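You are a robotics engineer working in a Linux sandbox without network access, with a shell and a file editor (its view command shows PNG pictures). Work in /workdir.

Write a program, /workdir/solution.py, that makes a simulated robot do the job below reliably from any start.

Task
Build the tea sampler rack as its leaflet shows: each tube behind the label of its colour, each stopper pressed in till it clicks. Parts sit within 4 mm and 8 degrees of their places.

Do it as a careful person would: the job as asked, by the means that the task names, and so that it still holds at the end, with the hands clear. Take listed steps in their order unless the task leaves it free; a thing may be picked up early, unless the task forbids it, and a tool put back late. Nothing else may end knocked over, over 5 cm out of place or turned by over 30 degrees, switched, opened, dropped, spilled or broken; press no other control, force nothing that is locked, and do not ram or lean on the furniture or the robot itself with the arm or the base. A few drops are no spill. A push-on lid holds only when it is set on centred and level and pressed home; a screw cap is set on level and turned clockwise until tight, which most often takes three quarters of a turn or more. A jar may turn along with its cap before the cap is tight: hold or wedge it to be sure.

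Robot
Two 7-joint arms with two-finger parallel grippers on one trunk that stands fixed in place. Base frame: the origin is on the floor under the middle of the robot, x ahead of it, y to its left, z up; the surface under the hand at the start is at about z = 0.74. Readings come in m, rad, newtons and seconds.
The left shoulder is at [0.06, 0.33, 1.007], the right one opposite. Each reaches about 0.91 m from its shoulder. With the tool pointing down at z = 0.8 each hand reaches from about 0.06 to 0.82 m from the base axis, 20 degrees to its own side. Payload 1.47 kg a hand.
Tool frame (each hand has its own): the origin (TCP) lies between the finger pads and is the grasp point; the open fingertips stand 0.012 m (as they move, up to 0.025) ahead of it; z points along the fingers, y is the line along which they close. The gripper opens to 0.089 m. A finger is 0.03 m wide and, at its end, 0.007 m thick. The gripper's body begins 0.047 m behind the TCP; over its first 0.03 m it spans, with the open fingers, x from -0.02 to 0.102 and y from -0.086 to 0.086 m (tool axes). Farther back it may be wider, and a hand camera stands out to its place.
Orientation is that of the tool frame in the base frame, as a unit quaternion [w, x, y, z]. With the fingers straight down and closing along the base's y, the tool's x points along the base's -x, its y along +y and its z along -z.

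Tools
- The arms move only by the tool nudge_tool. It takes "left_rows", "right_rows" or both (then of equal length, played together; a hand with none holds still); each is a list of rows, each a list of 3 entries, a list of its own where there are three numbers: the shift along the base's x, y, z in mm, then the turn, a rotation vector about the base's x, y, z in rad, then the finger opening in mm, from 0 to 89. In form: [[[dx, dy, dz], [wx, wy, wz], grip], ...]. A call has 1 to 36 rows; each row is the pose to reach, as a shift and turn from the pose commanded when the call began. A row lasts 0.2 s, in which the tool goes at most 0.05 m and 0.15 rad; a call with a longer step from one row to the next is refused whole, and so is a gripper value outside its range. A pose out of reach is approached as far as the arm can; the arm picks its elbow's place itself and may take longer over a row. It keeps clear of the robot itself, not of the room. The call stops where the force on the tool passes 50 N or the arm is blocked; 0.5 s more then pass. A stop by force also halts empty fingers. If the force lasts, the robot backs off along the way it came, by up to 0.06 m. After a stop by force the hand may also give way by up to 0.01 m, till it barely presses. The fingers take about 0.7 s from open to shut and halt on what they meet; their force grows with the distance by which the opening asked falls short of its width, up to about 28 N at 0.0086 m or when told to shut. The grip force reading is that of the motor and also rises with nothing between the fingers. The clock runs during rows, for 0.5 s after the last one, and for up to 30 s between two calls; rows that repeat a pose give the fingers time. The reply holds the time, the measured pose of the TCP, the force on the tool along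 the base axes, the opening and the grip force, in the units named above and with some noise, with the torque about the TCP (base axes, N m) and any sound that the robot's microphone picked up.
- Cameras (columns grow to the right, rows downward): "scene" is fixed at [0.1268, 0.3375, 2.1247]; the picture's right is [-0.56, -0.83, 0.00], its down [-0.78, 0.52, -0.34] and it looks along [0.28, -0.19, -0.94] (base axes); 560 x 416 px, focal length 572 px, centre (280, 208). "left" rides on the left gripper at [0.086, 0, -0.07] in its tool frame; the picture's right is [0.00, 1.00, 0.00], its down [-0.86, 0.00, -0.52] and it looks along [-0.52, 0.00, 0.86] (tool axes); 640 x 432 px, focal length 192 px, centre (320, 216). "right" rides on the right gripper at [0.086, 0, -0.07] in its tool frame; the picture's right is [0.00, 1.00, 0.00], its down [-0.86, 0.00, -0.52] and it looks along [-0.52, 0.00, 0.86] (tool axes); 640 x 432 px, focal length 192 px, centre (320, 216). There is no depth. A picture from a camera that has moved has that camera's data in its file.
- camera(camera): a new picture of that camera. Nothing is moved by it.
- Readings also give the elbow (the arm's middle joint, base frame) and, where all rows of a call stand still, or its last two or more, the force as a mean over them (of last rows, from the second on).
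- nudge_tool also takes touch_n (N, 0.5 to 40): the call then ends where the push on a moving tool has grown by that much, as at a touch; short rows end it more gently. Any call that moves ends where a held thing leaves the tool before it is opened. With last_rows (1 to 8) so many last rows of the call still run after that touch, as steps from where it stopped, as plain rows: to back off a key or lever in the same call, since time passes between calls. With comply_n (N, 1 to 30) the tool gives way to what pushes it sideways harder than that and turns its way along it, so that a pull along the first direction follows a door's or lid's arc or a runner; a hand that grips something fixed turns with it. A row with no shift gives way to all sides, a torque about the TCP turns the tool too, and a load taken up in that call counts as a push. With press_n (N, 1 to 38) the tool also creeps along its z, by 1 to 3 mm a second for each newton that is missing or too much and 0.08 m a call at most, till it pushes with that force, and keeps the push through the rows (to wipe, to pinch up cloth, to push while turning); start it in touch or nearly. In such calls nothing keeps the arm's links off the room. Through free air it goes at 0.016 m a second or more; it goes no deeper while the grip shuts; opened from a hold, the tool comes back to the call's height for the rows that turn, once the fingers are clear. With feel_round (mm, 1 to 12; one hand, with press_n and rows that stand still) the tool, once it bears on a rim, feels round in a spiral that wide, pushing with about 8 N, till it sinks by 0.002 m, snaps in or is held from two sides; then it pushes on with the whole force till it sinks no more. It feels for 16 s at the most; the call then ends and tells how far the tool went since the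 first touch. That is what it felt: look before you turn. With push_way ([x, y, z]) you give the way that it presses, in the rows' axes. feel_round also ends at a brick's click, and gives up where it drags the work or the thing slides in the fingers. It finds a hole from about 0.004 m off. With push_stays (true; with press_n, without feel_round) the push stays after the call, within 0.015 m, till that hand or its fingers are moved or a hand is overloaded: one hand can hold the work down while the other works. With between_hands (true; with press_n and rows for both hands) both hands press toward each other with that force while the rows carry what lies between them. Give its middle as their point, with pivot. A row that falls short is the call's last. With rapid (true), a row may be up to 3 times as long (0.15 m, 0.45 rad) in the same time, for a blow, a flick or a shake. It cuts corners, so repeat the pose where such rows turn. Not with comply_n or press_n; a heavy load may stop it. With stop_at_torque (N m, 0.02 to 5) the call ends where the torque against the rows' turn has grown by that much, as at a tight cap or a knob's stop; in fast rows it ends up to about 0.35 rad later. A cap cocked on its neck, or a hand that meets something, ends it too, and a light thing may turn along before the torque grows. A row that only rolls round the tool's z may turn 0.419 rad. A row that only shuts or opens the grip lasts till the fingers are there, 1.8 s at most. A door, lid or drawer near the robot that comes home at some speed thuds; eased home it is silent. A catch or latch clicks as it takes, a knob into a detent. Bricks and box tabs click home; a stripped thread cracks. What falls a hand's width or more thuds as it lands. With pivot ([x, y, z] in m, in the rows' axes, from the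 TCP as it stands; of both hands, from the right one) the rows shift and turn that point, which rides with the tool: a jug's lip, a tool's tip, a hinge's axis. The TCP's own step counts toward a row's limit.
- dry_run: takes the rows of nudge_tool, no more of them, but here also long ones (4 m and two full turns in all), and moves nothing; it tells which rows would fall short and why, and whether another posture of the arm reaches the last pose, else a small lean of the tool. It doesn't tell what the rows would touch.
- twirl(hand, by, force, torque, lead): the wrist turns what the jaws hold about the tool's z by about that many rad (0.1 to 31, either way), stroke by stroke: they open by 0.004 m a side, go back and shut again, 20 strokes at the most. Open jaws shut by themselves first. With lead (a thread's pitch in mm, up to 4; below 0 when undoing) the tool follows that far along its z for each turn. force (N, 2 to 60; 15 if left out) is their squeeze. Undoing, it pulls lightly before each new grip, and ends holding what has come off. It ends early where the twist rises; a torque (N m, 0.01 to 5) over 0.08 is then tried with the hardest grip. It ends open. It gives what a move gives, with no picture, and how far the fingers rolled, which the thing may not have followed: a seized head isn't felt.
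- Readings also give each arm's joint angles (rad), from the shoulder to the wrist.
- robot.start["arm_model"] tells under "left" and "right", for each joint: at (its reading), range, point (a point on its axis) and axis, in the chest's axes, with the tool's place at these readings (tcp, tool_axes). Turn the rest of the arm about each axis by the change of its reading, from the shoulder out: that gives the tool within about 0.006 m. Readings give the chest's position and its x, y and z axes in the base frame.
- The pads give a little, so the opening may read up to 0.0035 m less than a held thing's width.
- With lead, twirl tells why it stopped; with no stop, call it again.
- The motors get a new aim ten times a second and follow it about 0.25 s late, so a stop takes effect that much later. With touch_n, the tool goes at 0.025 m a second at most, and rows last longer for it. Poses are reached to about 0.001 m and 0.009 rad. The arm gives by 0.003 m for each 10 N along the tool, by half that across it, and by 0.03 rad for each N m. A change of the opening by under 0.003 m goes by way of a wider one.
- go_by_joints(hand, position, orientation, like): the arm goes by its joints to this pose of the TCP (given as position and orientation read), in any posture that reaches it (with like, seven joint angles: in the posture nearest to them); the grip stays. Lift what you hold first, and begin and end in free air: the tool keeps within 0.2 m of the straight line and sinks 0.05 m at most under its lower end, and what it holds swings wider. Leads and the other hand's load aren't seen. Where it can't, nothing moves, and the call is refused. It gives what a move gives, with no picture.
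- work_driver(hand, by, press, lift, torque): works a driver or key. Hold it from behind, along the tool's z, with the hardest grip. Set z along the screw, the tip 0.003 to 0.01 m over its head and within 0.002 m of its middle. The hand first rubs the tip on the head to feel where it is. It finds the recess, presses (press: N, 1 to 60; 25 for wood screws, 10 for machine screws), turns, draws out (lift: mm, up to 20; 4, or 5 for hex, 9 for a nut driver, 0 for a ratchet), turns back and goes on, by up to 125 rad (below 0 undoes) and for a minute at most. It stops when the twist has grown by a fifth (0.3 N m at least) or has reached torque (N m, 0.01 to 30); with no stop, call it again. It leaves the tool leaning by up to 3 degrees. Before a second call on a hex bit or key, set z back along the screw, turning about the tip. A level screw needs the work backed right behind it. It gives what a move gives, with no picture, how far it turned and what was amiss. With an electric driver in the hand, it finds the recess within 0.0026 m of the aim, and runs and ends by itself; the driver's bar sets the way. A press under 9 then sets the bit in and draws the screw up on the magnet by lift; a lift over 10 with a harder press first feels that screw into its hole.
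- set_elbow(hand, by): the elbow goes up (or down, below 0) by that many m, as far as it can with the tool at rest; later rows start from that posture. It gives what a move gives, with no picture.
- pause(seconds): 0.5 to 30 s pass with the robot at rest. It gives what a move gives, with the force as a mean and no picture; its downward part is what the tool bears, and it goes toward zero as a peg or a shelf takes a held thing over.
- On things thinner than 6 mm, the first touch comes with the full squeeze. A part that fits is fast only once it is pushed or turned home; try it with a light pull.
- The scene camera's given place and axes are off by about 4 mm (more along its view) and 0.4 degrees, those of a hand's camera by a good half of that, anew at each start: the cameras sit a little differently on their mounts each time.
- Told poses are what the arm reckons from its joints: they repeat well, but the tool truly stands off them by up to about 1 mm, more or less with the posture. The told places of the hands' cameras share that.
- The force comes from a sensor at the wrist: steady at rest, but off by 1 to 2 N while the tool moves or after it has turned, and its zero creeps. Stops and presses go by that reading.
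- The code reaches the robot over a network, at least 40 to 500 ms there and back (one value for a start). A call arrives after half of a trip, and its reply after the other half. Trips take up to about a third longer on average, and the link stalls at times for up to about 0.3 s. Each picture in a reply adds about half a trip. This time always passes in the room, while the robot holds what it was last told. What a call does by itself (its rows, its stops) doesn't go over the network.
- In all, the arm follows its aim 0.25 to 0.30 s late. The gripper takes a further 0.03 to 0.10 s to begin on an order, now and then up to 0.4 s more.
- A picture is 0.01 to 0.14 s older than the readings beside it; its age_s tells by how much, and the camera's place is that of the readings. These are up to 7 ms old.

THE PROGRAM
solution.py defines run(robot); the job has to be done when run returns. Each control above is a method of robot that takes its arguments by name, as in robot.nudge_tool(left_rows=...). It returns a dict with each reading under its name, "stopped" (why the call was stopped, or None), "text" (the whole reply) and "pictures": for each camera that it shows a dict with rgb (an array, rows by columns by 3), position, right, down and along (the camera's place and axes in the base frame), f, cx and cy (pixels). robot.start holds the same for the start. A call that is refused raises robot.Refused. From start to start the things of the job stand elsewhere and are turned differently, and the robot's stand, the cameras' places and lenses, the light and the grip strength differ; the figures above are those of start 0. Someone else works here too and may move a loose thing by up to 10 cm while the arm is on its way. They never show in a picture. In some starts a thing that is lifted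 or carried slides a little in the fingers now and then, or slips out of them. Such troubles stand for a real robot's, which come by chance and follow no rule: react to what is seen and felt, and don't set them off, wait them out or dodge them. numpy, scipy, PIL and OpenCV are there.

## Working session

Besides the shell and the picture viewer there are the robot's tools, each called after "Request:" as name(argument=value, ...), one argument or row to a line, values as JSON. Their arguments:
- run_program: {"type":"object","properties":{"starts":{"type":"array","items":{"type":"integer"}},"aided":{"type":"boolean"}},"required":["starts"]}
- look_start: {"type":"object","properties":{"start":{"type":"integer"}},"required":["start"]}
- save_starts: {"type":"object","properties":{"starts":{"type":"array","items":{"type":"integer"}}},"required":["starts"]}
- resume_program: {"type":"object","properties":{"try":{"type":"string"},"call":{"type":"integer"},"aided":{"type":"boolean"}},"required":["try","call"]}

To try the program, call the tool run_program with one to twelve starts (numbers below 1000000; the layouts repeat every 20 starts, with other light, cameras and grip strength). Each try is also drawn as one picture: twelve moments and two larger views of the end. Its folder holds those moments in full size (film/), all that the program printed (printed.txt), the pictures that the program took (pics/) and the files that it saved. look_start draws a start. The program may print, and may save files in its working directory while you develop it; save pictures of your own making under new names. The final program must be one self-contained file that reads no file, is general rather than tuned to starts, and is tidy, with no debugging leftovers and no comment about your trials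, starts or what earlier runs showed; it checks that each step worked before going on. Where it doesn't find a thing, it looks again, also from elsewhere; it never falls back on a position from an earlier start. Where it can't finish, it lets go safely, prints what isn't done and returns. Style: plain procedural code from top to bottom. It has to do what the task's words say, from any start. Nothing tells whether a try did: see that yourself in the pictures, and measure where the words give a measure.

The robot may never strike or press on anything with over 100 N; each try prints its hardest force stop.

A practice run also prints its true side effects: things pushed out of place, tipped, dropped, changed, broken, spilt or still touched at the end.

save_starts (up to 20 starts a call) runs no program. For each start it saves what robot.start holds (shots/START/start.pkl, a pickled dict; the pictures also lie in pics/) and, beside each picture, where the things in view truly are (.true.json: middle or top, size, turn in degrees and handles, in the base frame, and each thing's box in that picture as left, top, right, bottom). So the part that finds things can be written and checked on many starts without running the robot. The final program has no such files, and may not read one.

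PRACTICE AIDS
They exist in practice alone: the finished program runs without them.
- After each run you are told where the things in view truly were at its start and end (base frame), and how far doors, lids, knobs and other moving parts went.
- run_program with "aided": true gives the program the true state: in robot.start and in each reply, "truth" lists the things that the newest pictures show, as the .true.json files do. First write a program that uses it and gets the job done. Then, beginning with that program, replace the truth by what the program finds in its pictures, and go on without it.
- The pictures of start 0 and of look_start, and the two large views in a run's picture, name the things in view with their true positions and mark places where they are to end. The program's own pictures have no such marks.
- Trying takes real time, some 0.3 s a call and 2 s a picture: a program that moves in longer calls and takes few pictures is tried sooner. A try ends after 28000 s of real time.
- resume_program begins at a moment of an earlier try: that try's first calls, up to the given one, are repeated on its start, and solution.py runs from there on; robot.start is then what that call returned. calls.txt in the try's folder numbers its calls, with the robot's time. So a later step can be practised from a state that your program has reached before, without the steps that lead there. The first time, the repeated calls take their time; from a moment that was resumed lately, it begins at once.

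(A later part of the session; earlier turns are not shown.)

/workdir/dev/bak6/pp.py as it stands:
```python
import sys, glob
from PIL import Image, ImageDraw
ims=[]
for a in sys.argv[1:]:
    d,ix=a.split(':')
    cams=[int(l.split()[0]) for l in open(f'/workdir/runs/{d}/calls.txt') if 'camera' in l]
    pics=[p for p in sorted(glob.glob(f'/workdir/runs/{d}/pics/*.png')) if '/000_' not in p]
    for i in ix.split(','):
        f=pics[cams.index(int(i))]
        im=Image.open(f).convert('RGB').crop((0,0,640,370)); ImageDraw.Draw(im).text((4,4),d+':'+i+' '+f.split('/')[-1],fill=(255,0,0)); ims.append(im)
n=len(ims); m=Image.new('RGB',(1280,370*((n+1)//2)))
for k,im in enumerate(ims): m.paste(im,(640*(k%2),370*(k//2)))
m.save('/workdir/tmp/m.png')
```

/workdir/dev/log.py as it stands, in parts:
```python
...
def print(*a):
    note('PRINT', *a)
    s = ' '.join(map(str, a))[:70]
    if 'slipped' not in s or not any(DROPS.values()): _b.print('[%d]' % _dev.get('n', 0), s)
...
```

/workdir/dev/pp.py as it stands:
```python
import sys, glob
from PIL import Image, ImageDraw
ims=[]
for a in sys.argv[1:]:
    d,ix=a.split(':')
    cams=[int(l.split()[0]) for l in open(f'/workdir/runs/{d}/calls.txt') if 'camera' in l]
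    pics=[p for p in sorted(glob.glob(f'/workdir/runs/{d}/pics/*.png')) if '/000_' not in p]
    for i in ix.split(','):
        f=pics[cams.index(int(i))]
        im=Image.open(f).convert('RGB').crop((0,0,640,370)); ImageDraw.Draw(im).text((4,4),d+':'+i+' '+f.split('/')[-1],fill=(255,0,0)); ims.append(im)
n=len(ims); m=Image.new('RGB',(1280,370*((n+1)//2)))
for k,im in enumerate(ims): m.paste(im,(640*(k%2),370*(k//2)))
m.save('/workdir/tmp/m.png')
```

View /workdir/tmp/m.png

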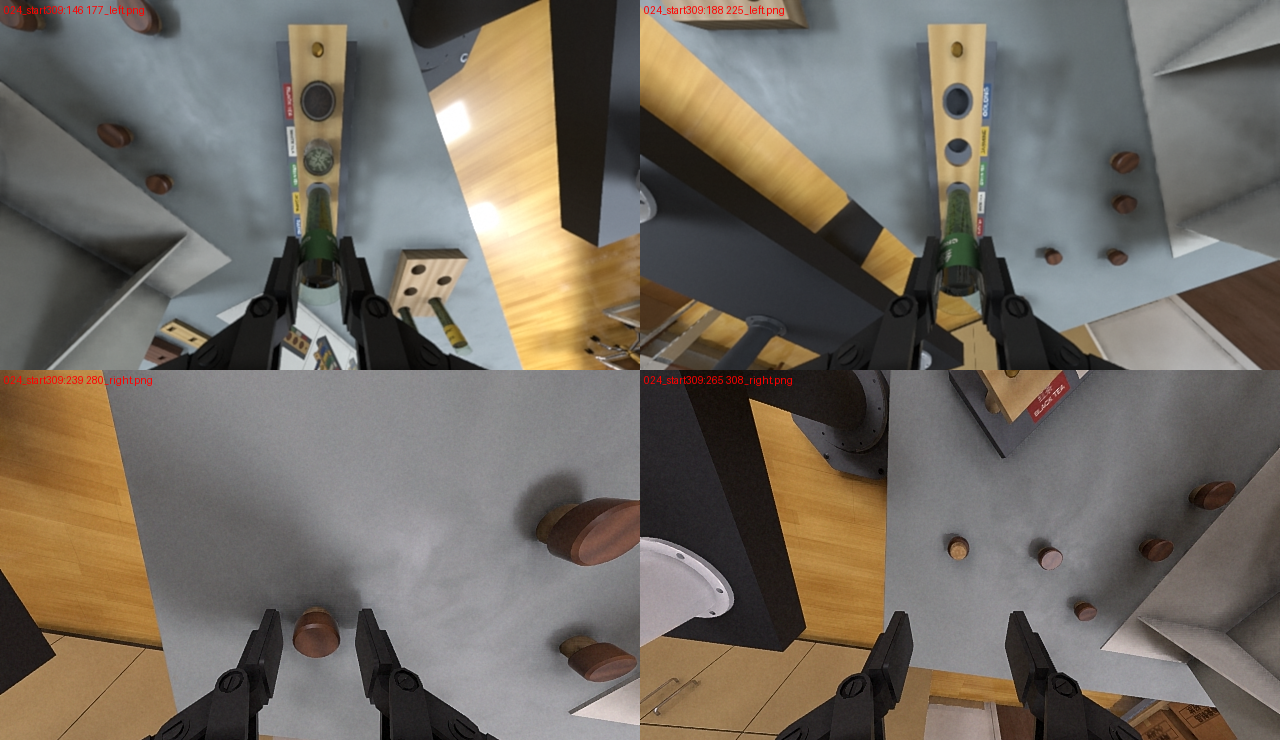

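Request:
run_program(
  starts=[310,311,312,313,314,315,316,317,318,319],
  aided=false,
)

```text
start 310: the program ran to its end; ended at 515 s after 236 calls; force stops 0; side effects: none; picture: runs/025_start310/film.png
truly, at the start (base frame, m): slate rack foot middle [0.476, 0.063, 0.751], turned 70.0 degrees; rack post middle [0.351, -0.176, 0.779], turned -119.0 degrees; rack post middle [0.414, -0.142, 0.779], turned -106.0 degrees; rack rail middle [0.624, -0.008, 0.745], turned -89.0 degrees; red sample tube middle [0.504, 0.285, 0.803], turned -93.0 degrees; cream sample tube middle [0.45, 0.318, 0.803], turned -93.0 degrees; green sample tube middle [0.507, 0.345, 0.803], turned -93.0 degrees; yellow sample tube middle [0.453, 0.378, 0.803], turned -93.0 degrees; blue sample tube middle [0.511, 0.405, 0.803], turned -93.0 degrees; tube stopper middle [0.624, -0.188, 0.752], turned -98.0 degrees; tube stopper middle [0.451, -0.24, 0.752], turned -103.0 degrees; tube stopper middle [0.498, -0.336, 0.752], turned -124.0 degrees; tube stopper middle [0.537, -0.111, 0.752], turned -89.0 degrees; tube stopper middle [0.512, -0.165, 0.752], turned -66.0 degrees; filling block middle [0.479, 0.346, 0.754], turned -93.0 degrees; leaflet middle [0.786, 0.346, 0.873], turned -86.0 degrees
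truly, at the end (base frame, m): slate rack foot middle [0.476, 0.063, 0.751], turned 70.0 degrees; rack post middle [0.434, -0.048, 0.787], turned -109.0 degrees; rack post middle [0.517, 0.174, 0.787], turned -82.0 degrees; rack rail middle [0.476, 0.062, 0.817], turned -111.0 degrees; red sample tube middle [0.446, -0.016, 0.805], turned -110.0 degrees; cream sample tube middle [0.461, 0.023, 0.805], turned -111.0 degrees; green sample tube middle [0.476, 0.063, 0.805], turned -110.0 degrees; yellow sample tube middle [0.491, 0.102, 0.805], turned -110.0 degrees; blue sample tube middle [0.505, 0.141, 0.805], turned -111.0 degrees; tube stopper middle [0.505, 0.141, 0.864], turned 167.0 degrees; tube stopper middle [0.446, -0.016, 0.864], turned -139.0 degrees; tube stopper middle [0.461, 0.023, 0.864], turned -144.0 degrees; tube stopper middle [0.491, 0.102, 0.864], turned -124.0 degrees; tube stopper middle [0.476, 0.063, 0.864], turned -101.0 degrees; filling block middle [0.479, 0.346, 0.754], turned -93.0 degrees
The rack is built.

start 311: the program ran to its end; ended at 710 s after 282 calls; force stops 0; side effects: none; picture: runs/025_start311/film.png
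truly, at the start (base frame, m): slate rack foot middle [0.382, 0.308, 0.751], turned 92.0 degrees; rack post middle [0.485, -0.072, 0.779], turned -128.0 degrees; rack post middle [0.41, -0.072, 0.779], turned -125.0 degrees; rack rail middle [0.555, 0.134, 0.745], turned -55.0 degrees; red sample tube middle [0.611, 0.332, 0.803], turned -63.0 degrees; cream sample tube middle [0.547, 0.334, 0.803], turned -63.0 degrees; green sample tube middle [0.584, 0.385, 0.803], turned -63.0 degrees; yellow sample tube middle [0.521, 0.387, 0.803], turned -63.0 degrees; blue sample tube middle [0.557, 0.439, 0.803], turned -63.0 degrees; tube stopper middle [0.635, -0.128, 0.752], turned -90.0 degrees; tube stopper middle [0.479, -0.125, 0.752], turned -53.0 degrees; tube stopper middle [0.441, -0.259, 0.752], turned -82.0 degrees; tube stopper middle [0.527, -0.199, 0.752], turned -88.0 degrees; tube stopper middle [0.493, -0.266, 0.752], turned -95.0 degrees; filling block middle [0.559, 0.373, 0.754], turned -63.0 degrees; leaflet middle [0.776, 0.414, 0.873], turned -92.0 degrees
truly, at the end (base frame, m): slate rack foot middle [0.383, 0.308, 0.751], turned 92.0 degrees; rack post middle [0.377, 0.426, 0.787], turned -66.0 degrees; rack post middle [0.388, 0.19, 0.787], turned 43.0 degrees; rack rail middle [0.383, 0.308, 0.817], turned -87.0 degrees; red sample tube middle [0.387, 0.224, 0.805], turned -87.0 degrees; cream sample tube middle [0.385, 0.266, 0.805], turned -88.0 degrees; green sample tube middle [0.383, 0.308, 0.805], turned -87.0 degrees; yellow sample tube middle [0.381, 0.35, 0.805], turned -87.0 degrees; blue sample tube middle [0.38, 0.392, 0.805], turned -87.0 degrees; tube stopper middle [0.38, 0.392, 0.864], turned -42.0 degrees; tube stopper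 middle [0.387, 0.224, 0.864], turned -6.0 degrees; tube stopper middle [0.385, 0.266, 0.864], turned -5.0 degrees; tube stopper middle [0.381, 0.35, 0.864], turned -10.0 degrees; tube stopper middle [0.383, 0.308, 0.864], turned -17.0 degrees; filling block middle [0.559, 0.373, 0.754], turned -63.0 degrees
The rack is built.

start 312: the program ran to its end; ended at 867 s after 284 calls; force stops 0; side effects: none; picture: runs/025_start312/film.png
truly, at the start (base frame, m): slate rack foot middle [0.365, -0.031, 0.751], turned 104.0 degrees; rack post middle [0.415, -0.26, 0.779], turned -113.0 degrees; rack post middle [0.458, -0.211, 0.779], turned -69.0 degrees; rack rail middle [0.52, -0.05, 0.745], turned -99.0 degrees; red sample tube middle [0.521, 0.186, 0.803], turned -80.0 degrees; cream sample tube middle [0.461, 0.206, 0.803], turned -80.0 degrees; green sample tube middle [0.511, 0.245, 0.803], turned -80.0 degrees; yellow sample tube middle [0.451, 0.265, 0.803], turned -80.0 degrees; blue sample tube middle [0.501, 0.305, 0.803], turned -80.0 degrees; tube stopper middle [0.512, -0.235, 0.752], turned -102.0 degrees; tube stopper middle [0.42, -0.357, 0.752], turned -97.0 degrees; tube stopper middle [0.378, -0.423, 0.752], turned 99.0 degrees; tube stopper middle [0.584, -0.25, 0.752], turned -91.0 degrees; tube stopper middle [0.558, -0.341, 0.752], turned -107.0 degrees; filling block middle [0.483, 0.241, 0.754], turned -80.0 degrees; leaflet middle [0.731, -0.27, 0.873], turned 90.0 degrees
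truly, at the end (base frame, m): slate rack foot middle [0.365, -0.031, 0.751], turned 104.0 degrees; rack post middle [0.393, -0.146, 0.787], turned -100.0 degrees; rack rail middle [0.52, -0.05, 0.745], turned -99.0 degrees; red sample tube middle [0.521, 0.186, 0.803], turned -80.0 degrees; cream sample tube middle [0.461, 0.206, 0.803], turned -80.0 degrees; green sample tube middle [0.511, 0.245, 0.803], turned -80.0 degrees; yellow sample tube middle [0.451, 0.265, 0.803], turned -80.0 degrees; blue sample tube middle [0.501, 0.305, 0.803], turned -80.0 degrees; tube stopper middle [0.512, -0.235, 0.752], turned -102.0 degrees; tube stopper middle [0.42, -0.357, 0.752], turned -97.0 degrees; tube stopper middle [0.378, -0.423, 0.752], turned 99.0 degrees; tube stopper middle [0.584, -0.25, 0.752], turned -91.0 degrees; tube stopper middle [0.558, -0.341, 0.752], turned -107.0 degrees; filling block middle [0.483, 0.241, 0.754], turned -80.0 degrees
Trouble: the post slipped out of the fingers.
Trouble: there is no post where one seemed to be.
Trouble: no loose post is to be seen.
Trouble: no loose post is to be seen.
Trouble: no loose post is to be seen.
Trouble: there is no post where one seemed to be.
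Trouble: there is no post where one seemed to be.
Trouble: there is no post where one seemed to be.
Trouble: there is no post where one seemed to be.
Trouble: no loose post is to be seen.
Trouble: no loose post is to be seen.
Trouble: there is no post where one seemed to be.
Not done: post, rail, tube, tube, tube, tube, tube, stopper, stopper, stopper, stopper, stopper, the last check.

start 313: the program ran to its end; ended at 469 s after 229 calls; force stops 0; side effects: none; picture: runs/025_start313/film.png
truly, at the start (base frame, m): slate rack foot middle [0.374, -0.024, 0.751], turned -126.0 degrees; rack post middle [0.317, -0.235, 0.779], turned -116.0 degrees; rack post middle [0.416, -0.301, 0.779], turned -82.0 degrees; rack rail middle [0.546, -0.052, 0.745], turned -94.0 degrees; red sample tube middle [0.544, 0.197, 0.803], turned -73.0 degrees; cream sample tube middle [0.481, 0.209, 0.803], turned -73.0 degrees; green sample tube middle [0.526, 0.255, 0.803], turned -73.0 degrees; yellow sample tube middle [0.464, 0.267, 0.803], turned -73.0 degrees; blue sample tube middle [0.508, 0.312, 0.803], turned -73.0 degrees; tube stopper middle [0.37, -0.271, 0.752], turned 63.0 degrees; tube stopper middle [0.424, -0.236, 0.752], turned -75.0 degrees; tube stopper middle [0.367, -0.348, 0.752], turned -106.0 degrees; tube stopper middle [0.472, -0.21, 0.752], turned -93.0 degrees; tube stopper middle [0.539, -0.28, 0.752], turned -59.0 degrees; filling block middle [0.499, 0.246, 0.754], turned -73.0 degrees; leaflet middle [0.726, 0.301, 0.873], turned -84.0 degrees
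truly, at the end (base frame, m): slate rack foot middle [0.374, -0.024, 0.751], turned -126.0 degrees; rack post middle [0.305, -0.12, 0.787], turned -106.0 degrees; rack post middle [0.444, 0.071, 0.787], turned -29.0 degrees; rack rail middle [0.373, -0.024, 0.817], turned -126.0 degrees; red sample tube middle [0.424, 0.043, 0.805], turned -126.0 degrees; cream sample tube middle [0.398, 0.01, 0.805], turned -126.0 degrees; green sample tube middle [0.374, -0.024, 0.805], turned -126.0 degrees; yellow sample tube middle [0.349, -0.058, 0.805], turned -126.0 degrees; blue sample tube middle [0.324, -0.092, 0.805], turned -119.0 degrees; tube stopper middle [0.424, 0.043, 0.864], turned 12.0 degrees; tube stopper middle [0.398, 0.01, 0.864], turned -81.0 degrees; tube stopper middle [0.374, -0.024, 0.864], turned -138.0 degrees; tube stopper middle [0.349, -0.058, 0.864], turned -144.0 degrees; tube stopper middle [0.324, -0.092, 0.864], turned -155.0 degrees; filling block middle [0.499, 0.246, 0.754], turned -73.0 degrees; leaflet middle [0.726, 0.301, 0.873], turned -84.0 degrees
The rack is built.

start 314: the program ran to its end; ended at 494 s after 238 calls; force stops 0; side effects: none; picture: runs/025_start314/film.png
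truly, at the start (base frame, m): slate rack foot middle [0.295, 0.04, 0.751], turned -71.0 degrees; rack post middle [0.364, -0.126, 0.779], turned -106.0 degrees; rack post middle [0.472, -0.161, 0.779], turned -103.0 degrees; rack rail middle [0.467, 0.025, 0.745], turned -83.0 degrees; red sample tube middle [0.49, 0.249, 0.803], turned -92.0 degrees; cream sample tube middle [0.436, 0.282, 0.803], turned -92.0 degrees; green sample tube middle [0.493, 0.309, 0.803], turned -92.0 degrees; yellow sample tube middle [0.438, 0.342, 0.803], turned -92.0 degrees; blue sample tube middle [0.495, 0.369, 0.803], turned -92.0 degrees; tube stopper middle [0.532, -0.143, 0.752], turned -4.0 degrees; tube stopper middle [0.33, -0.23, 0.752], turned -96.0 degrees; tube stopper middle [0.264, -0.209, 0.752], turned 2.0 degrees; tube stopper middle [0.404, -0.179, 0.752], turned -94.0 degrees; tube stopper middle [0.35, -0.316, 0.752], turned -113.0 degrees; filling block middle [0.465, 0.311, 0.754], turned -92.0 degrees; leaflet middle [0.681, -0.17, 0.873], turned 90.0 degrees
truly, at the end (base frame, m): slate rack foot middle [0.295, 0.04, 0.751], turned -71.0 degrees; rack post middle [0.257, 0.152, 0.787], turned -87.0 degrees; rack rail middle [0.294, 0.04, 0.817], turned -71.0 degrees; red sample tube middle [0.268, 0.12, 0.805], turned -71.0 degrees; cream sample tube middle [0.281, 0.08, 0.805], turned -71.0 degrees; green sample tube middle [0.295, 0.04, 0.805], turned -71.0 degrees; blue sample tube middle [0.321, -0.04, 0.805], turned -72.0 degrees; tube stopper middle [0.321, -0.04, 0.864], turned -60.0 degrees; tube stopper middle [0.308, 0.0, 0.864], turned -106.0 degrees; tube stopper middle [0.268, 0.12, 0.864], turned 95.0 degrees; tube stopper middle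 [0.281, 0.08, 0.864], turned -3.0 degrees; tube stopper middle [0.295, 0.04, 0.864], turned -94.0 degrees; filling block middle [0.465, 0.311, 0.754], turned -92.0 degrees
The rack is built.

start 315: the program ran to its end; ended at 491 s after 244 calls; force stops 0; side effects: none; picture: runs/025_start315/film.png
truly, at the start (base frame, m): slate rack foot middle [0.405, 0.029, 0.751], turned 130.0 degrees; rack post middle [0.382, -0.176, 0.779], turned -107.0 degrees; rack post middle [0.525, -0.14, 0.779], turned -127.0 degrees; rack rail middle [0.593, 0.114, 0.745], turned -92.0 degrees; red sample tube middle [0.476, 0.262, 0.803], turned -88.0 degrees; cream sample tube middle [0.419, 0.29, 0.803], turned -88.0 degrees; green sample tube middle [0.474, 0.322, 0.803], turned -88.0 degrees; yellow sample tube middle [0.417, 0.35, 0.803], turned -88.0 degrees; blue sample tube middle [0.473, 0.382, 0.803], turned -88.0 degrees; tube stopper middle [0.576, -0.125, 0.752], turned -128.0 degrees; tube stopper middle [0.381, -0.268, 0.752], turned -119.0 degrees; tube stopper middle [0.326, -0.15, 0.752], turned 154.0 degrees; tube stopper middle [0.459, -0.159, 0.752], turned -131.0 degrees; tube stopper middle [0.553, -0.264, 0.752], turned -128.0 degrees; leaflet middle [0.731, -0.17, 0.873], turned 90.0 degrees; filling block middle [0.446, 0.321, 0.754], turned -88.0 degrees
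truly, at the end (base frame, m): slate rack foot middle [0.405, 0.029, 0.751], turned 130.0 degrees; rack post middle [0.481, -0.062, 0.787], turned -98.0 degrees; rack post middle [0.33, 0.119, 0.787], turned 138.0 degrees; rack rail middle [0.406, 0.029, 0.817], turned -50.0 degrees; red sample tube middle [0.459, -0.036, 0.805], turned -50.0 degrees; cream sample tube middle [0.433, -0.004, 0.805], turned -50.0 degrees; green sample tube middle [0.406, 0.029, 0.805], turned -50.0 degrees; yellow sample tube middle [0.379, 0.061, 0.805], turned -50.0 degrees; blue sample tube middle [0.352, 0.093, 0.805], turned -50.0 degrees; tube stopper middle [0.352, 0.093, 0.864], turned -177.0 degrees; tube stopper middle [0.459, -0.036, 0.864], turned -94.0 degrees; tube stopper middle [0.433, -0.004, 0.864], turned 149.0 degrees; tube stopper middle [0.406, 0.029, 0.864], turned -121.0 degrees; tube stopper middle [0.379, 0.061, 0.864], turned -104.0 degrees; leaflet middle [0.731, -0.17, 0.873], turned 90.0 degrees; filling block middle [0.446, 0.321, 0.754], turned -88.0 degrees
The rack is built.

start 316: the program ran to its end; ended at 497 s after 239 calls; force stops 0; side effects: none; picture: runs/025_start316/film.png
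truly, at the start (base frame, m): slate rack foot middle [0.35, 0.079, 0.751], turned 85.0 degrees; rack post middle [0.344, -0.128, 0.779], turned -127.0 degrees; rack post middle [0.346, -0.275, 0.779], turned -79.0 degrees; rack rail middle [0.48, -0.029, 0.745], turned 105.0 degrees; red sample tube middle [0.497, 0.305, 0.803], turned -66.0 degrees; cream sample tube middle [0.433, 0.31, 0.803], turned -66.0 degrees; green sample tube middle [0.472, 0.36, 0.803], turned -66.0 degrees; yellow sample tube middle [0.409, 0.365, 0.803], turned -66.0 degrees; blue sample tube middle [0.448, 0.415, 0.803], turned -66.0 degrees; tube stopper middle [0.344, -0.204, 0.752], turned -148.0 degrees; tube stopper middle [0.408, -0.234, 0.752], turned 81.0 degrees; tube stopper middle [0.371, -0.317, 0.752], turned -77.0 degrees; tube stopper middle [0.53, -0.219, 0.752], turned -97.0 degrees; tube stopper middle [0.54, -0.27, 0.752], turned -89.0 degrees; leaflet middle [0.681, -0.17, 0.873], turned 90.0 degrees; filling block middle [0.447, 0.349, 0.754], turned -66.0 degrees
truly, at the end (base frame, m): slate rack foot middle [0.351, 0.079, 0.751], turned 85.0 degrees; rack post middle [0.34, -0.039, 0.787], turned -116.0 degrees; rack post middle [0.361, 0.196, 0.787], turned 5.0 degrees; rack rail middle [0.351, 0.08, 0.817], turned 85.0 degrees; red sample tube middle [0.344, -0.005, 0.805], turned -96.0 degrees; cream sample tube middle [0.347, 0.037, 0.805], turned -95.0 degrees; green sample tube middle [0.351, 0.079, 0.805], turned -96.0 degrees; yellow sample tube middle [0.355, 0.121, 0.805], turned -105.0 degrees; blue sample tube middle [0.358, 0.163, 0.805], turned -106.0 degrees; tube stopper middle [0.347, 0.037, 0.864], turned 178.0 degrees; tube stopper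 middle [0.344, -0.005, 0.864], turned 61.0 degrees; tube stopper middle [0.351, 0.079, 0.864], turned -83.0 degrees; tube stopper middle [0.355, 0.121, 0.864], turned -161.0 degrees; tube stopper middle [0.358, 0.163, 0.864], turned -173.0 degrees; filling block middle [0.447, 0.349, 0.754], turned -66.0 degrees
The rack is built.

start 317: the program ran to its end; ended at 502 s after 233 calls; force stops 0; side effects: none; picture: runs/025_start317/film.png
truly, at the start (base frame, m): slate rack foot middle [0.364, 0.029, 0.751], turned 82.0 degrees; rack post middle [0.312, -0.147, 0.779], turned -95.0 degrees; rack post middle [0.338, -0.204, 0.779], turned -63.0 degrees; rack rail middle [0.536, -0.007, 0.745], turned 60.0 degrees; red sample tube middle [0.476, 0.275, 0.803], turned -98.0 degrees; cream sample tube middle [0.425, 0.313, 0.803], turned -98.0 degrees; green sample tube middle [0.484, 0.335, 0.803], turned -98.0 degrees; yellow sample tube middle [0.433, 0.372, 0.803], turned -98.0 degrees; blue sample tube middle [0.493, 0.394, 0.803], turned -98.0 degrees; tube stopper middle [0.452, -0.17, 0.752], turned -75.0 degrees; tube stopper middle [0.578, -0.193, 0.752], turned -95.0 degrees; tube stopper middle [0.397, -0.318, 0.752], turned -97.0 degrees; tube stopper middle [0.529, -0.186, 0.752], turned -64.0 degrees; tube stopper middle [0.528, -0.263, 0.752], turned -92.0 degrees; filling block middle [0.457, 0.339, 0.754], turned -98.0 degrees; leaflet middle [0.742, 0.274, 0.873], turned -91.0 degrees
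truly, at the end (base frame, m): slate rack foot middle [0.364, 0.029, 0.751], turned 82.0 degrees; rack post middle [0.348, -0.088, 0.787], turned -103.0 degrees; rack post middle [0.38, 0.146, 0.787], turned 4.0 degrees; rack rail middle [0.364, 0.028, 0.817], turned 82.0 degrees; red sample tube middle [0.353, -0.055, 0.805], turned -97.0 degrees; cream sample tube middle [0.359, -0.013, 0.805], turned -97.0 degrees; green sample tube middle [0.365, 0.029, 0.805], turned -91.0 degrees; yellow sample tube middle [0.37, 0.07, 0.805], turned -97.0 degrees; blue sample tube middle [0.376, 0.112, 0.805], turned -98.0 degrees; tube stopper middle [0.359, -0.013, 0.864], turned -111.0 degrees; tube stopper middle [0.376, 0.112, 0.864], turned -147.0 degrees; tube stopper middle [0.353, -0.055, 0.864], turned -109.0 degrees; tube stopper middle [0.37, 0.07, 0.864], turned -132.0 degrees; tube stopper middle [0.365, 0.029, 0.864], turned -107.0 degrees
The rack is built.

start 318: the program ran to its end; ended at 492 s after 235 calls; force stops 0; side effects: none; picture: runs/025_start318/film.png
truly, at the start (base frame, m): slate rack foot middle [0.495, -0.048, 0.751], turned -134.0 degrees; rack post middle [0.451, -0.212, 0.779], turned -62.0 degrees; rack post middle [0.496, -0.268, 0.779], turned -126.0 degrees; rack rail middle [0.68, -0.026, 0.745], turned -89.0 degrees; red sample tube middle [0.687, 0.164, 0.803], turned -98.0 degrees; cream sample tube middle [0.636, 0.201, 0.803], turned -98.0 degrees; green sample tube middle [0.695, 0.223, 0.803], turned -98.0 degrees; yellow sample tube middle [0.644, 0.26, 0.803], turned -98.0 degrees; blue sample tube middle [0.704, 0.282, 0.803], turned -98.0 degrees; tube stopper middle [0.613, -0.207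, 0.752], turned -82.0 degrees; tube stopper middle [0.673, -0.19, 0.752], turned 86.0 degrees; tube stopper middle [0.454, -0.357, 0.752], turned -1.0 degrees; tube stopper middle [0.69, -0.279, 0.752], turned -68.0 degrees; tube stopper middle [0.573, -0.259, 0.752], turned -53.0 degrees; filling block middle [0.668, 0.227, 0.754], turned -98.0 degrees
truly, at the end (base frame, m): slate rack foot middle [0.495, -0.048, 0.751], turned -134.0 degrees; rack post middle [0.577, 0.036, 0.787], turned -18.0 degrees; rack post middle [0.412, -0.132, 0.787], turned -111.0 degrees; rack rail middle [0.495, -0.048, 0.817], turned -134.0 degrees; red sample tube middle [0.553, 0.011, 0.805], turned -134.0 degrees; cream sample tube middle [0.524, -0.018, 0.805], turned -135.0 degrees; green sample tube middle [0.495, -0.048, 0.805], turned -135.0 degrees; yellow sample tube middle [0.466, -0.078, 0.805], turned -135.0 degrees; blue sample tube middle [0.436, -0.108, 0.805], turned -135.0 degrees; tube stopper middle [0.495, -0.048, 0.864], turned -142.0 degrees; tube stopper middle [0.466, -0.078, 0.864], turned 26.0 degrees; tube stopper middle [0.553, 0.011, 0.864], turned -47.0 degrees; tube stopper middle [0.436, -0.108, 0.864], turned -157.0 degrees; tube stopper middle [0.524, -0.018, 0.864], turned -113.0 degrees; filling block middle [0.668, 0.227, 0.754], turned -98.0 degrees; leaflet middle [0.831, -0.22, 0.873], turned 90.0 degrees
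The rack is built.

start 319: the program ran to its end; ended at 486 s after 233 calls; force stops 0; side effects: none; picture: runs/025_start319/film.png
truly, at the start (base frame, m): slate rack foot middle [0.331, -0.01, 0.751], turned 31.0 degrees; rack post middle [0.248, -0.166, 0.779], turned -99.0 degrees; rack post middle [0.345, -0.159, 0.779], turned -86.0 degrees; rack rail middle [0.522, 0.118, 0.745], turned 85.0 degrees; red sample tube middle [0.367, 0.181, 0.803], turned -83.0 degrees; cream sample tube middle [0.307, 0.203, 0.803], turned -83.0 degrees; green sample tube middle [0.359, 0.24, 0.803], turned -83.0 degrees; yellow sample tube middle [0.3, 0.263, 0.803], turned -83.0 degrees; blue sample tube middle [0.351, 0.3, 0.803], turned -83.0 degrees; tube stopper middle [0.528, -0.124, 0.752], turned -71.0 degrees; tube stopper middle [0.402, -0.209, 0.752], turned -74.0 degrees; tube stopper middle [0.284, -0.326, 0.752], turned -100.0 degrees; tube stopper middle [0.389, -0.261, 0.752], turned -99.0 degrees; tube stopper middle [0.513, -0.229, 0.752], turned -101.0 degrees; filling block middle [0.331, 0.237, 0.754], turned -83.0 degrees; leaflet middle [0.681, -0.17, 0.873], turned 90.0 degrees
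truly, at the end (base frame, m): slate rack foot middle [0.331, -0.01, 0.751], turned 31.0 degrees; rack post middle [0.432, 0.051, 0.787], turned -98.0 degrees; rack post middle [0.23, -0.071, 0.787], turned -100.0 degrees; rack rail middle [0.33, -0.011, 0.817], turned 31.0 degrees; red sample tube middle [0.258, -0.054, 0.805], turned -148.0 degrees; cream sample tube middle [0.294, -0.032, 0.805], turned -148.0 degrees; green sample tube middle [0.33, -0.01, 0.805], turned -149.0 degrees; yellow sample tube middle [0.367, 0.011, 0.805], turned -148.0 degrees; blue sample tube middle [0.402, 0.033, 0.805], turned -149.0 degrees; tube stopper middle [0.402, 0.033, 0.864], turned 155.0 degrees; tube stopper middle [0.258, -0.054, 0.864], turned -148.0 degrees; tube stopper middle [0.367, 0.011, 0.864], turned -159.0 degrees; tube stopper middle [0.294, -0.032, 0.864], turned -174.0 degrees; tube stopper middle [0.33, -0.01, 0.864], turned 155.0 degrees; filling block middle [0.331, 0.237, 0.754], turned -83.0 degrees; leaflet middle [0.707, 0.274, 0.873], turned -92.0 degrees
The rack is built.
```

```bash
cd /workdir; awk '{printf "%s:%d:%s ", $1, $2, substr($4,1,1)}' runs/025_start312/calls.txt | cut -c200-1000; ls runs/025_start312/film
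```

```text
9:n 28:72:n 29:73:c 30:77:n 31:77:c 32:79:n 33:80:n 34:84:n 35:86:n 36:86:c 37:88:n 38:92:n 39:93:n 40:95:n 41:95:c 42:98:n 43:101:n 44:101:c 45:105:n 46:106:c 47:107:n 48:109:n 49:115:n 50:116:n 51:118:n 52:124:n 53:124:c 54:127:n 55:127:c 56:131:n 57:133:n 58:134:c 59:136:n 60:137:c 61:142:n 62:146:n 63:146:c 64:149:n 65:150:c 66:153:n 67:153:c 68:177:n 69:180:n 70:181:c 71:184:n 72:184:c 73:188:n 74:188:c 75:197:n 76:200:n 77:200:c 78:203:n 79:204:c 80:206:n 81:210:n 82:210:c 83:214:n 84:214:c 85:220:n 86:221:c 87:224:n 88:224:c 89:228:n 90:228:c 91:249:n 92:253:n 93:253:c 94:256:n 95:256:c 96:259:n 97:263:n 98:263:c 99:266:n 100:266:c 101:271:n 102:275:n 103:275:c 104:278:n 105:279:c 106:282:n 107:282:c 108:303:n 109:304:c 110:306:n 111:307:c 112:310:n 113:314:n 114:314:c 115:318:n 116:
00_0s.png
01_30s.png
02_59s.png
03_92s.png
04_124s.png
05_177s.png
06_224s.png
07_304s.png
08_414s.png
09_553s.png
10_685s.png
11_867s.png
```

View /workdir/runs/025_start312/film.png

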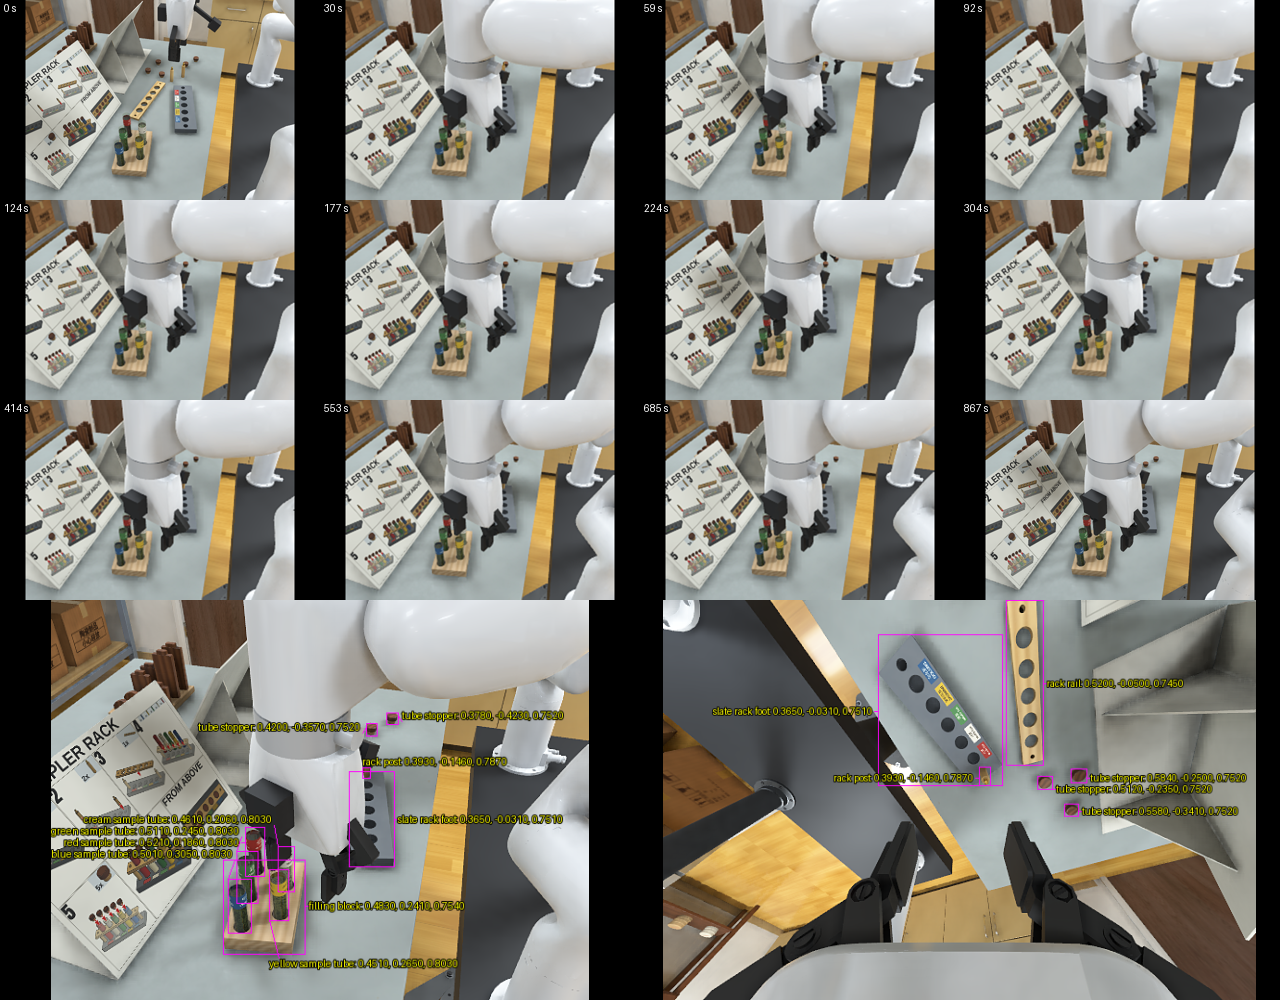

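```bash
cd /workdir; python3 dev/pp.py 025_start312:53,55,58,60,63,67 && echo ok
```

```text
ok
```

View /workdir/tmp/m.png

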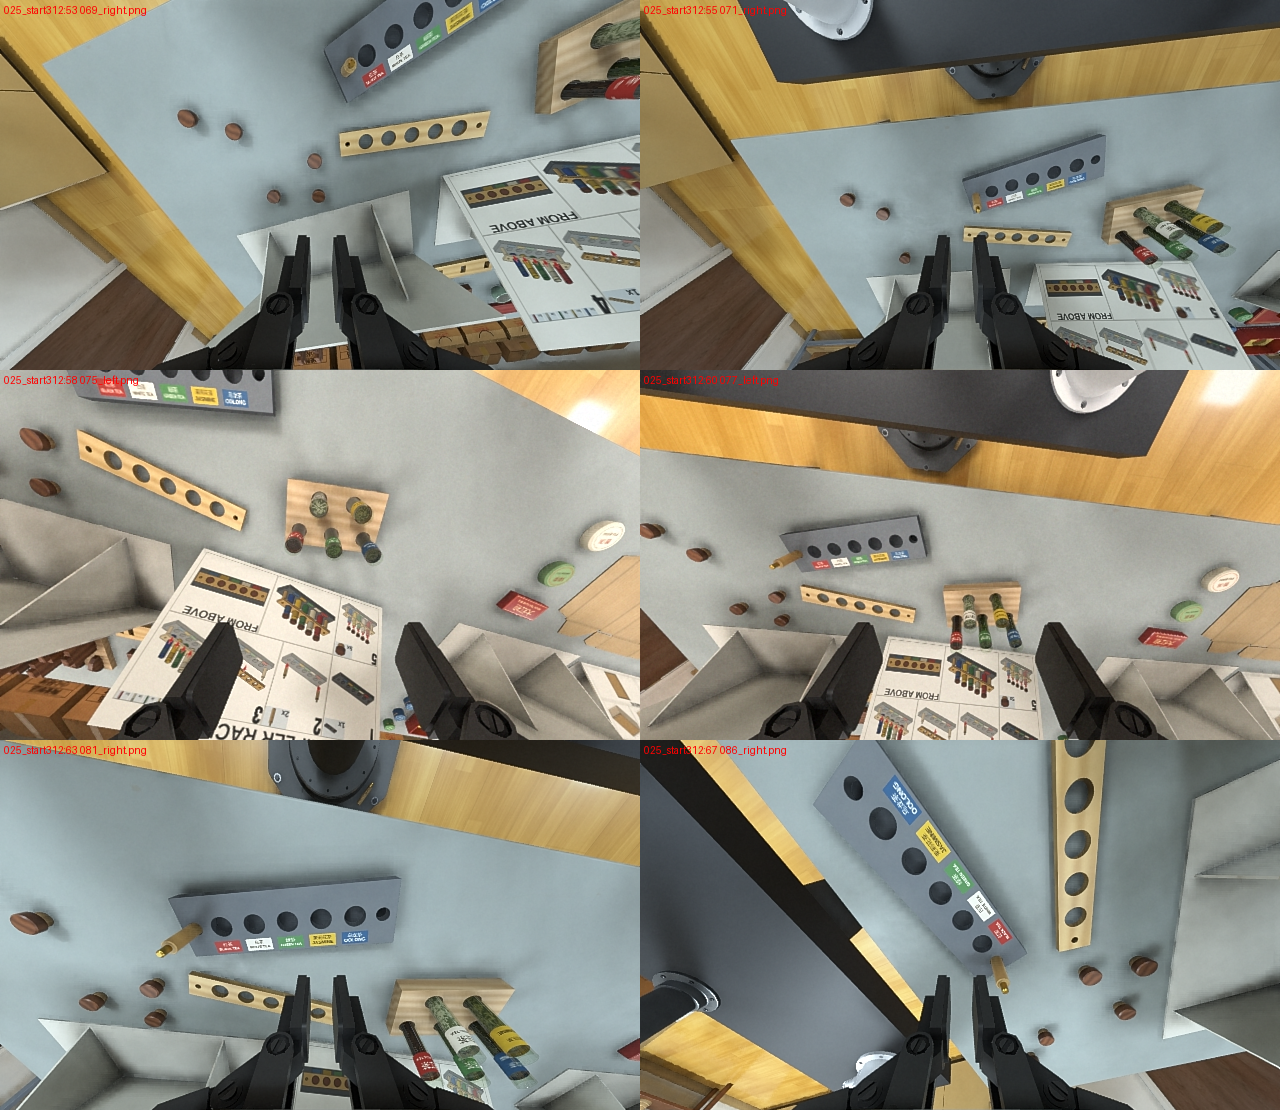

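```bash
cd /workdir; python3 - <<'E'
import glob, numpy as np
from PIL import Image
m=Image.new('RGB',(1500,750))
for k,(f,c) in enumerate([('000_right',None),('077_left',(315,75)),('081_right',(365,52))]):
    if c is None:
        f=sorted(glob.glob('runs/025_start312/pics/0[01]*_left.png'))[-1]; im=Image.open(f).convert('RGB').resize((500,338)); m.paste(im,(0,0)); continue
    im=Image.open(f'runs/025_start312/pics/{f}.png').convert('RGB').crop((c[0]-60,c[1]-45,c[0]+60,c[1]+45)).resize((500,375),Image.LANCZOS); m.paste(im,(500*k,0))
for k,f in enumerate(sorted(glob.glob('runs/025_start314/pics/*.png'))[-3:]):
    m.paste(Image.open(f).convert('RGB').crop((70,0,570,375)),(500*k,375))
m.save('tmp/m.png')
D={310:((476,63,70),[(434,-48),(517,174)],(476,62),[(446,-16),(461,23),(476,63),(491,102),(505,141)]),
311:((383,308,92),[(388,190),(377,426)],(383,308),[(387,224),(385,266),(383,308),(381,350),(380,392)]),
313:((374,-24,-126),[(444,71),(305,-120)],(373,-24),[(424,43),(398,10),(374,-24),(349,-58),(324,-92)]),
314:((295,40,-71),[(257,152)],(294,40),[(268,120),(281,80),(295,40),(308,0),(321,-40)]),
315:((405,29,130),[(481,-62),(330,119)],(406,29),[(459,-36),(433,-4),(406,29),(379,61),(352,93)]),
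316:((351,79,85),[(340,-39),(361,196)],(351,80),[(344,-5),(347,37),(351,79),(355,121),(358,163)]),
317:((364,29,82),[(348,-88),(380,146)],(364,28),[(353,-55),(359,-13),(365,29),(370,70),(376,112)]),
318:((495,-48,-134),[(577,36),(412,-132)],(495,-48),[(553,11),(524,-18),(495,-48),(466,-78),(436,-108)]),
319:((331,-10,31),[(230,-71),(432,51)],(330,-11),[(258,-54),(294,-32),(330,-10),(367,11),(402,33)])}
for s,((x,y,a),posts,rail,tubes) in D.items():
    u=np.array([np.cos(np.radians(a)),np.sin(np.radians(a))]); o=np.array([x,y])
    e=[np.linalg.norm(o+k*u-p) for k,p in zip([-118.5,118.5][:len(posts)]+[0,-84,-42,0,42,84],posts+[rail]+tubes)]
    print(s,'worst %.1f mm'%max(e))
E
cmp solution.py dev/final_v4.py && cmp solution.py runs/025_start319/solution.py && echo "solution.py is the file that was run"
```

```text
310 worst 1.5 mm
311 worst 1.9 mm
313 worst 1.1 mm
314 worst 1.5 mm
315 worst 1.4 mm
316 worst 1.1 mm
317 worst 1.1 mm
318 worst 1.5 mm
319 worst 1.4 mm
solution.py is the file that was run
```

View /workdir/tmp/m.png

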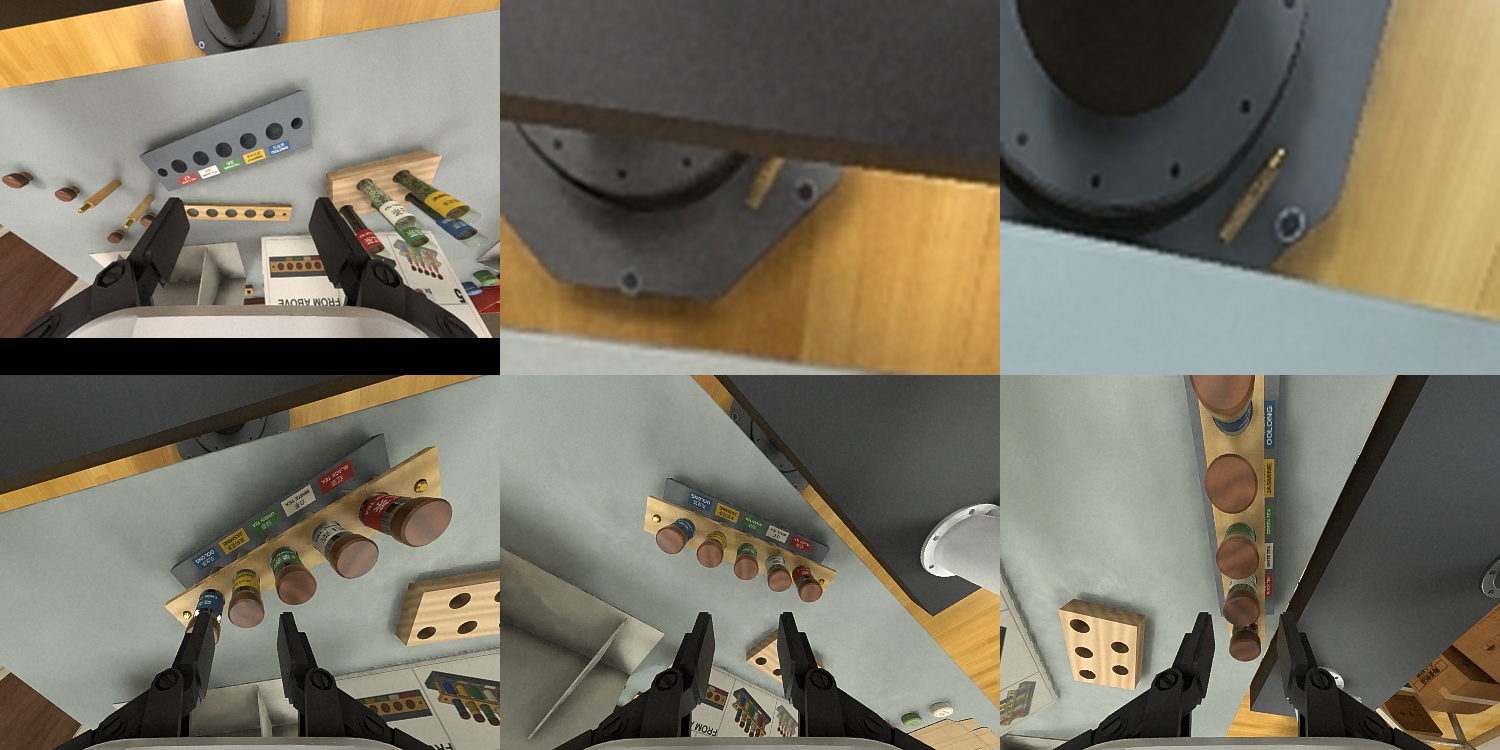

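```bash
cd /workdir && cmp solution.py dev/final_v4.py && echo same && python3 -c "import ast;ast.parse(open('solution.py').read());print('parses')" && wc -l solution.py && (grep -nE "open\(|imread|imwrite|np\.load|np\.save|pickle|truth" solution.py || echo "no file access or truth use")
```

```text
same
parses
1602 solution.py
no file access or truth use
```

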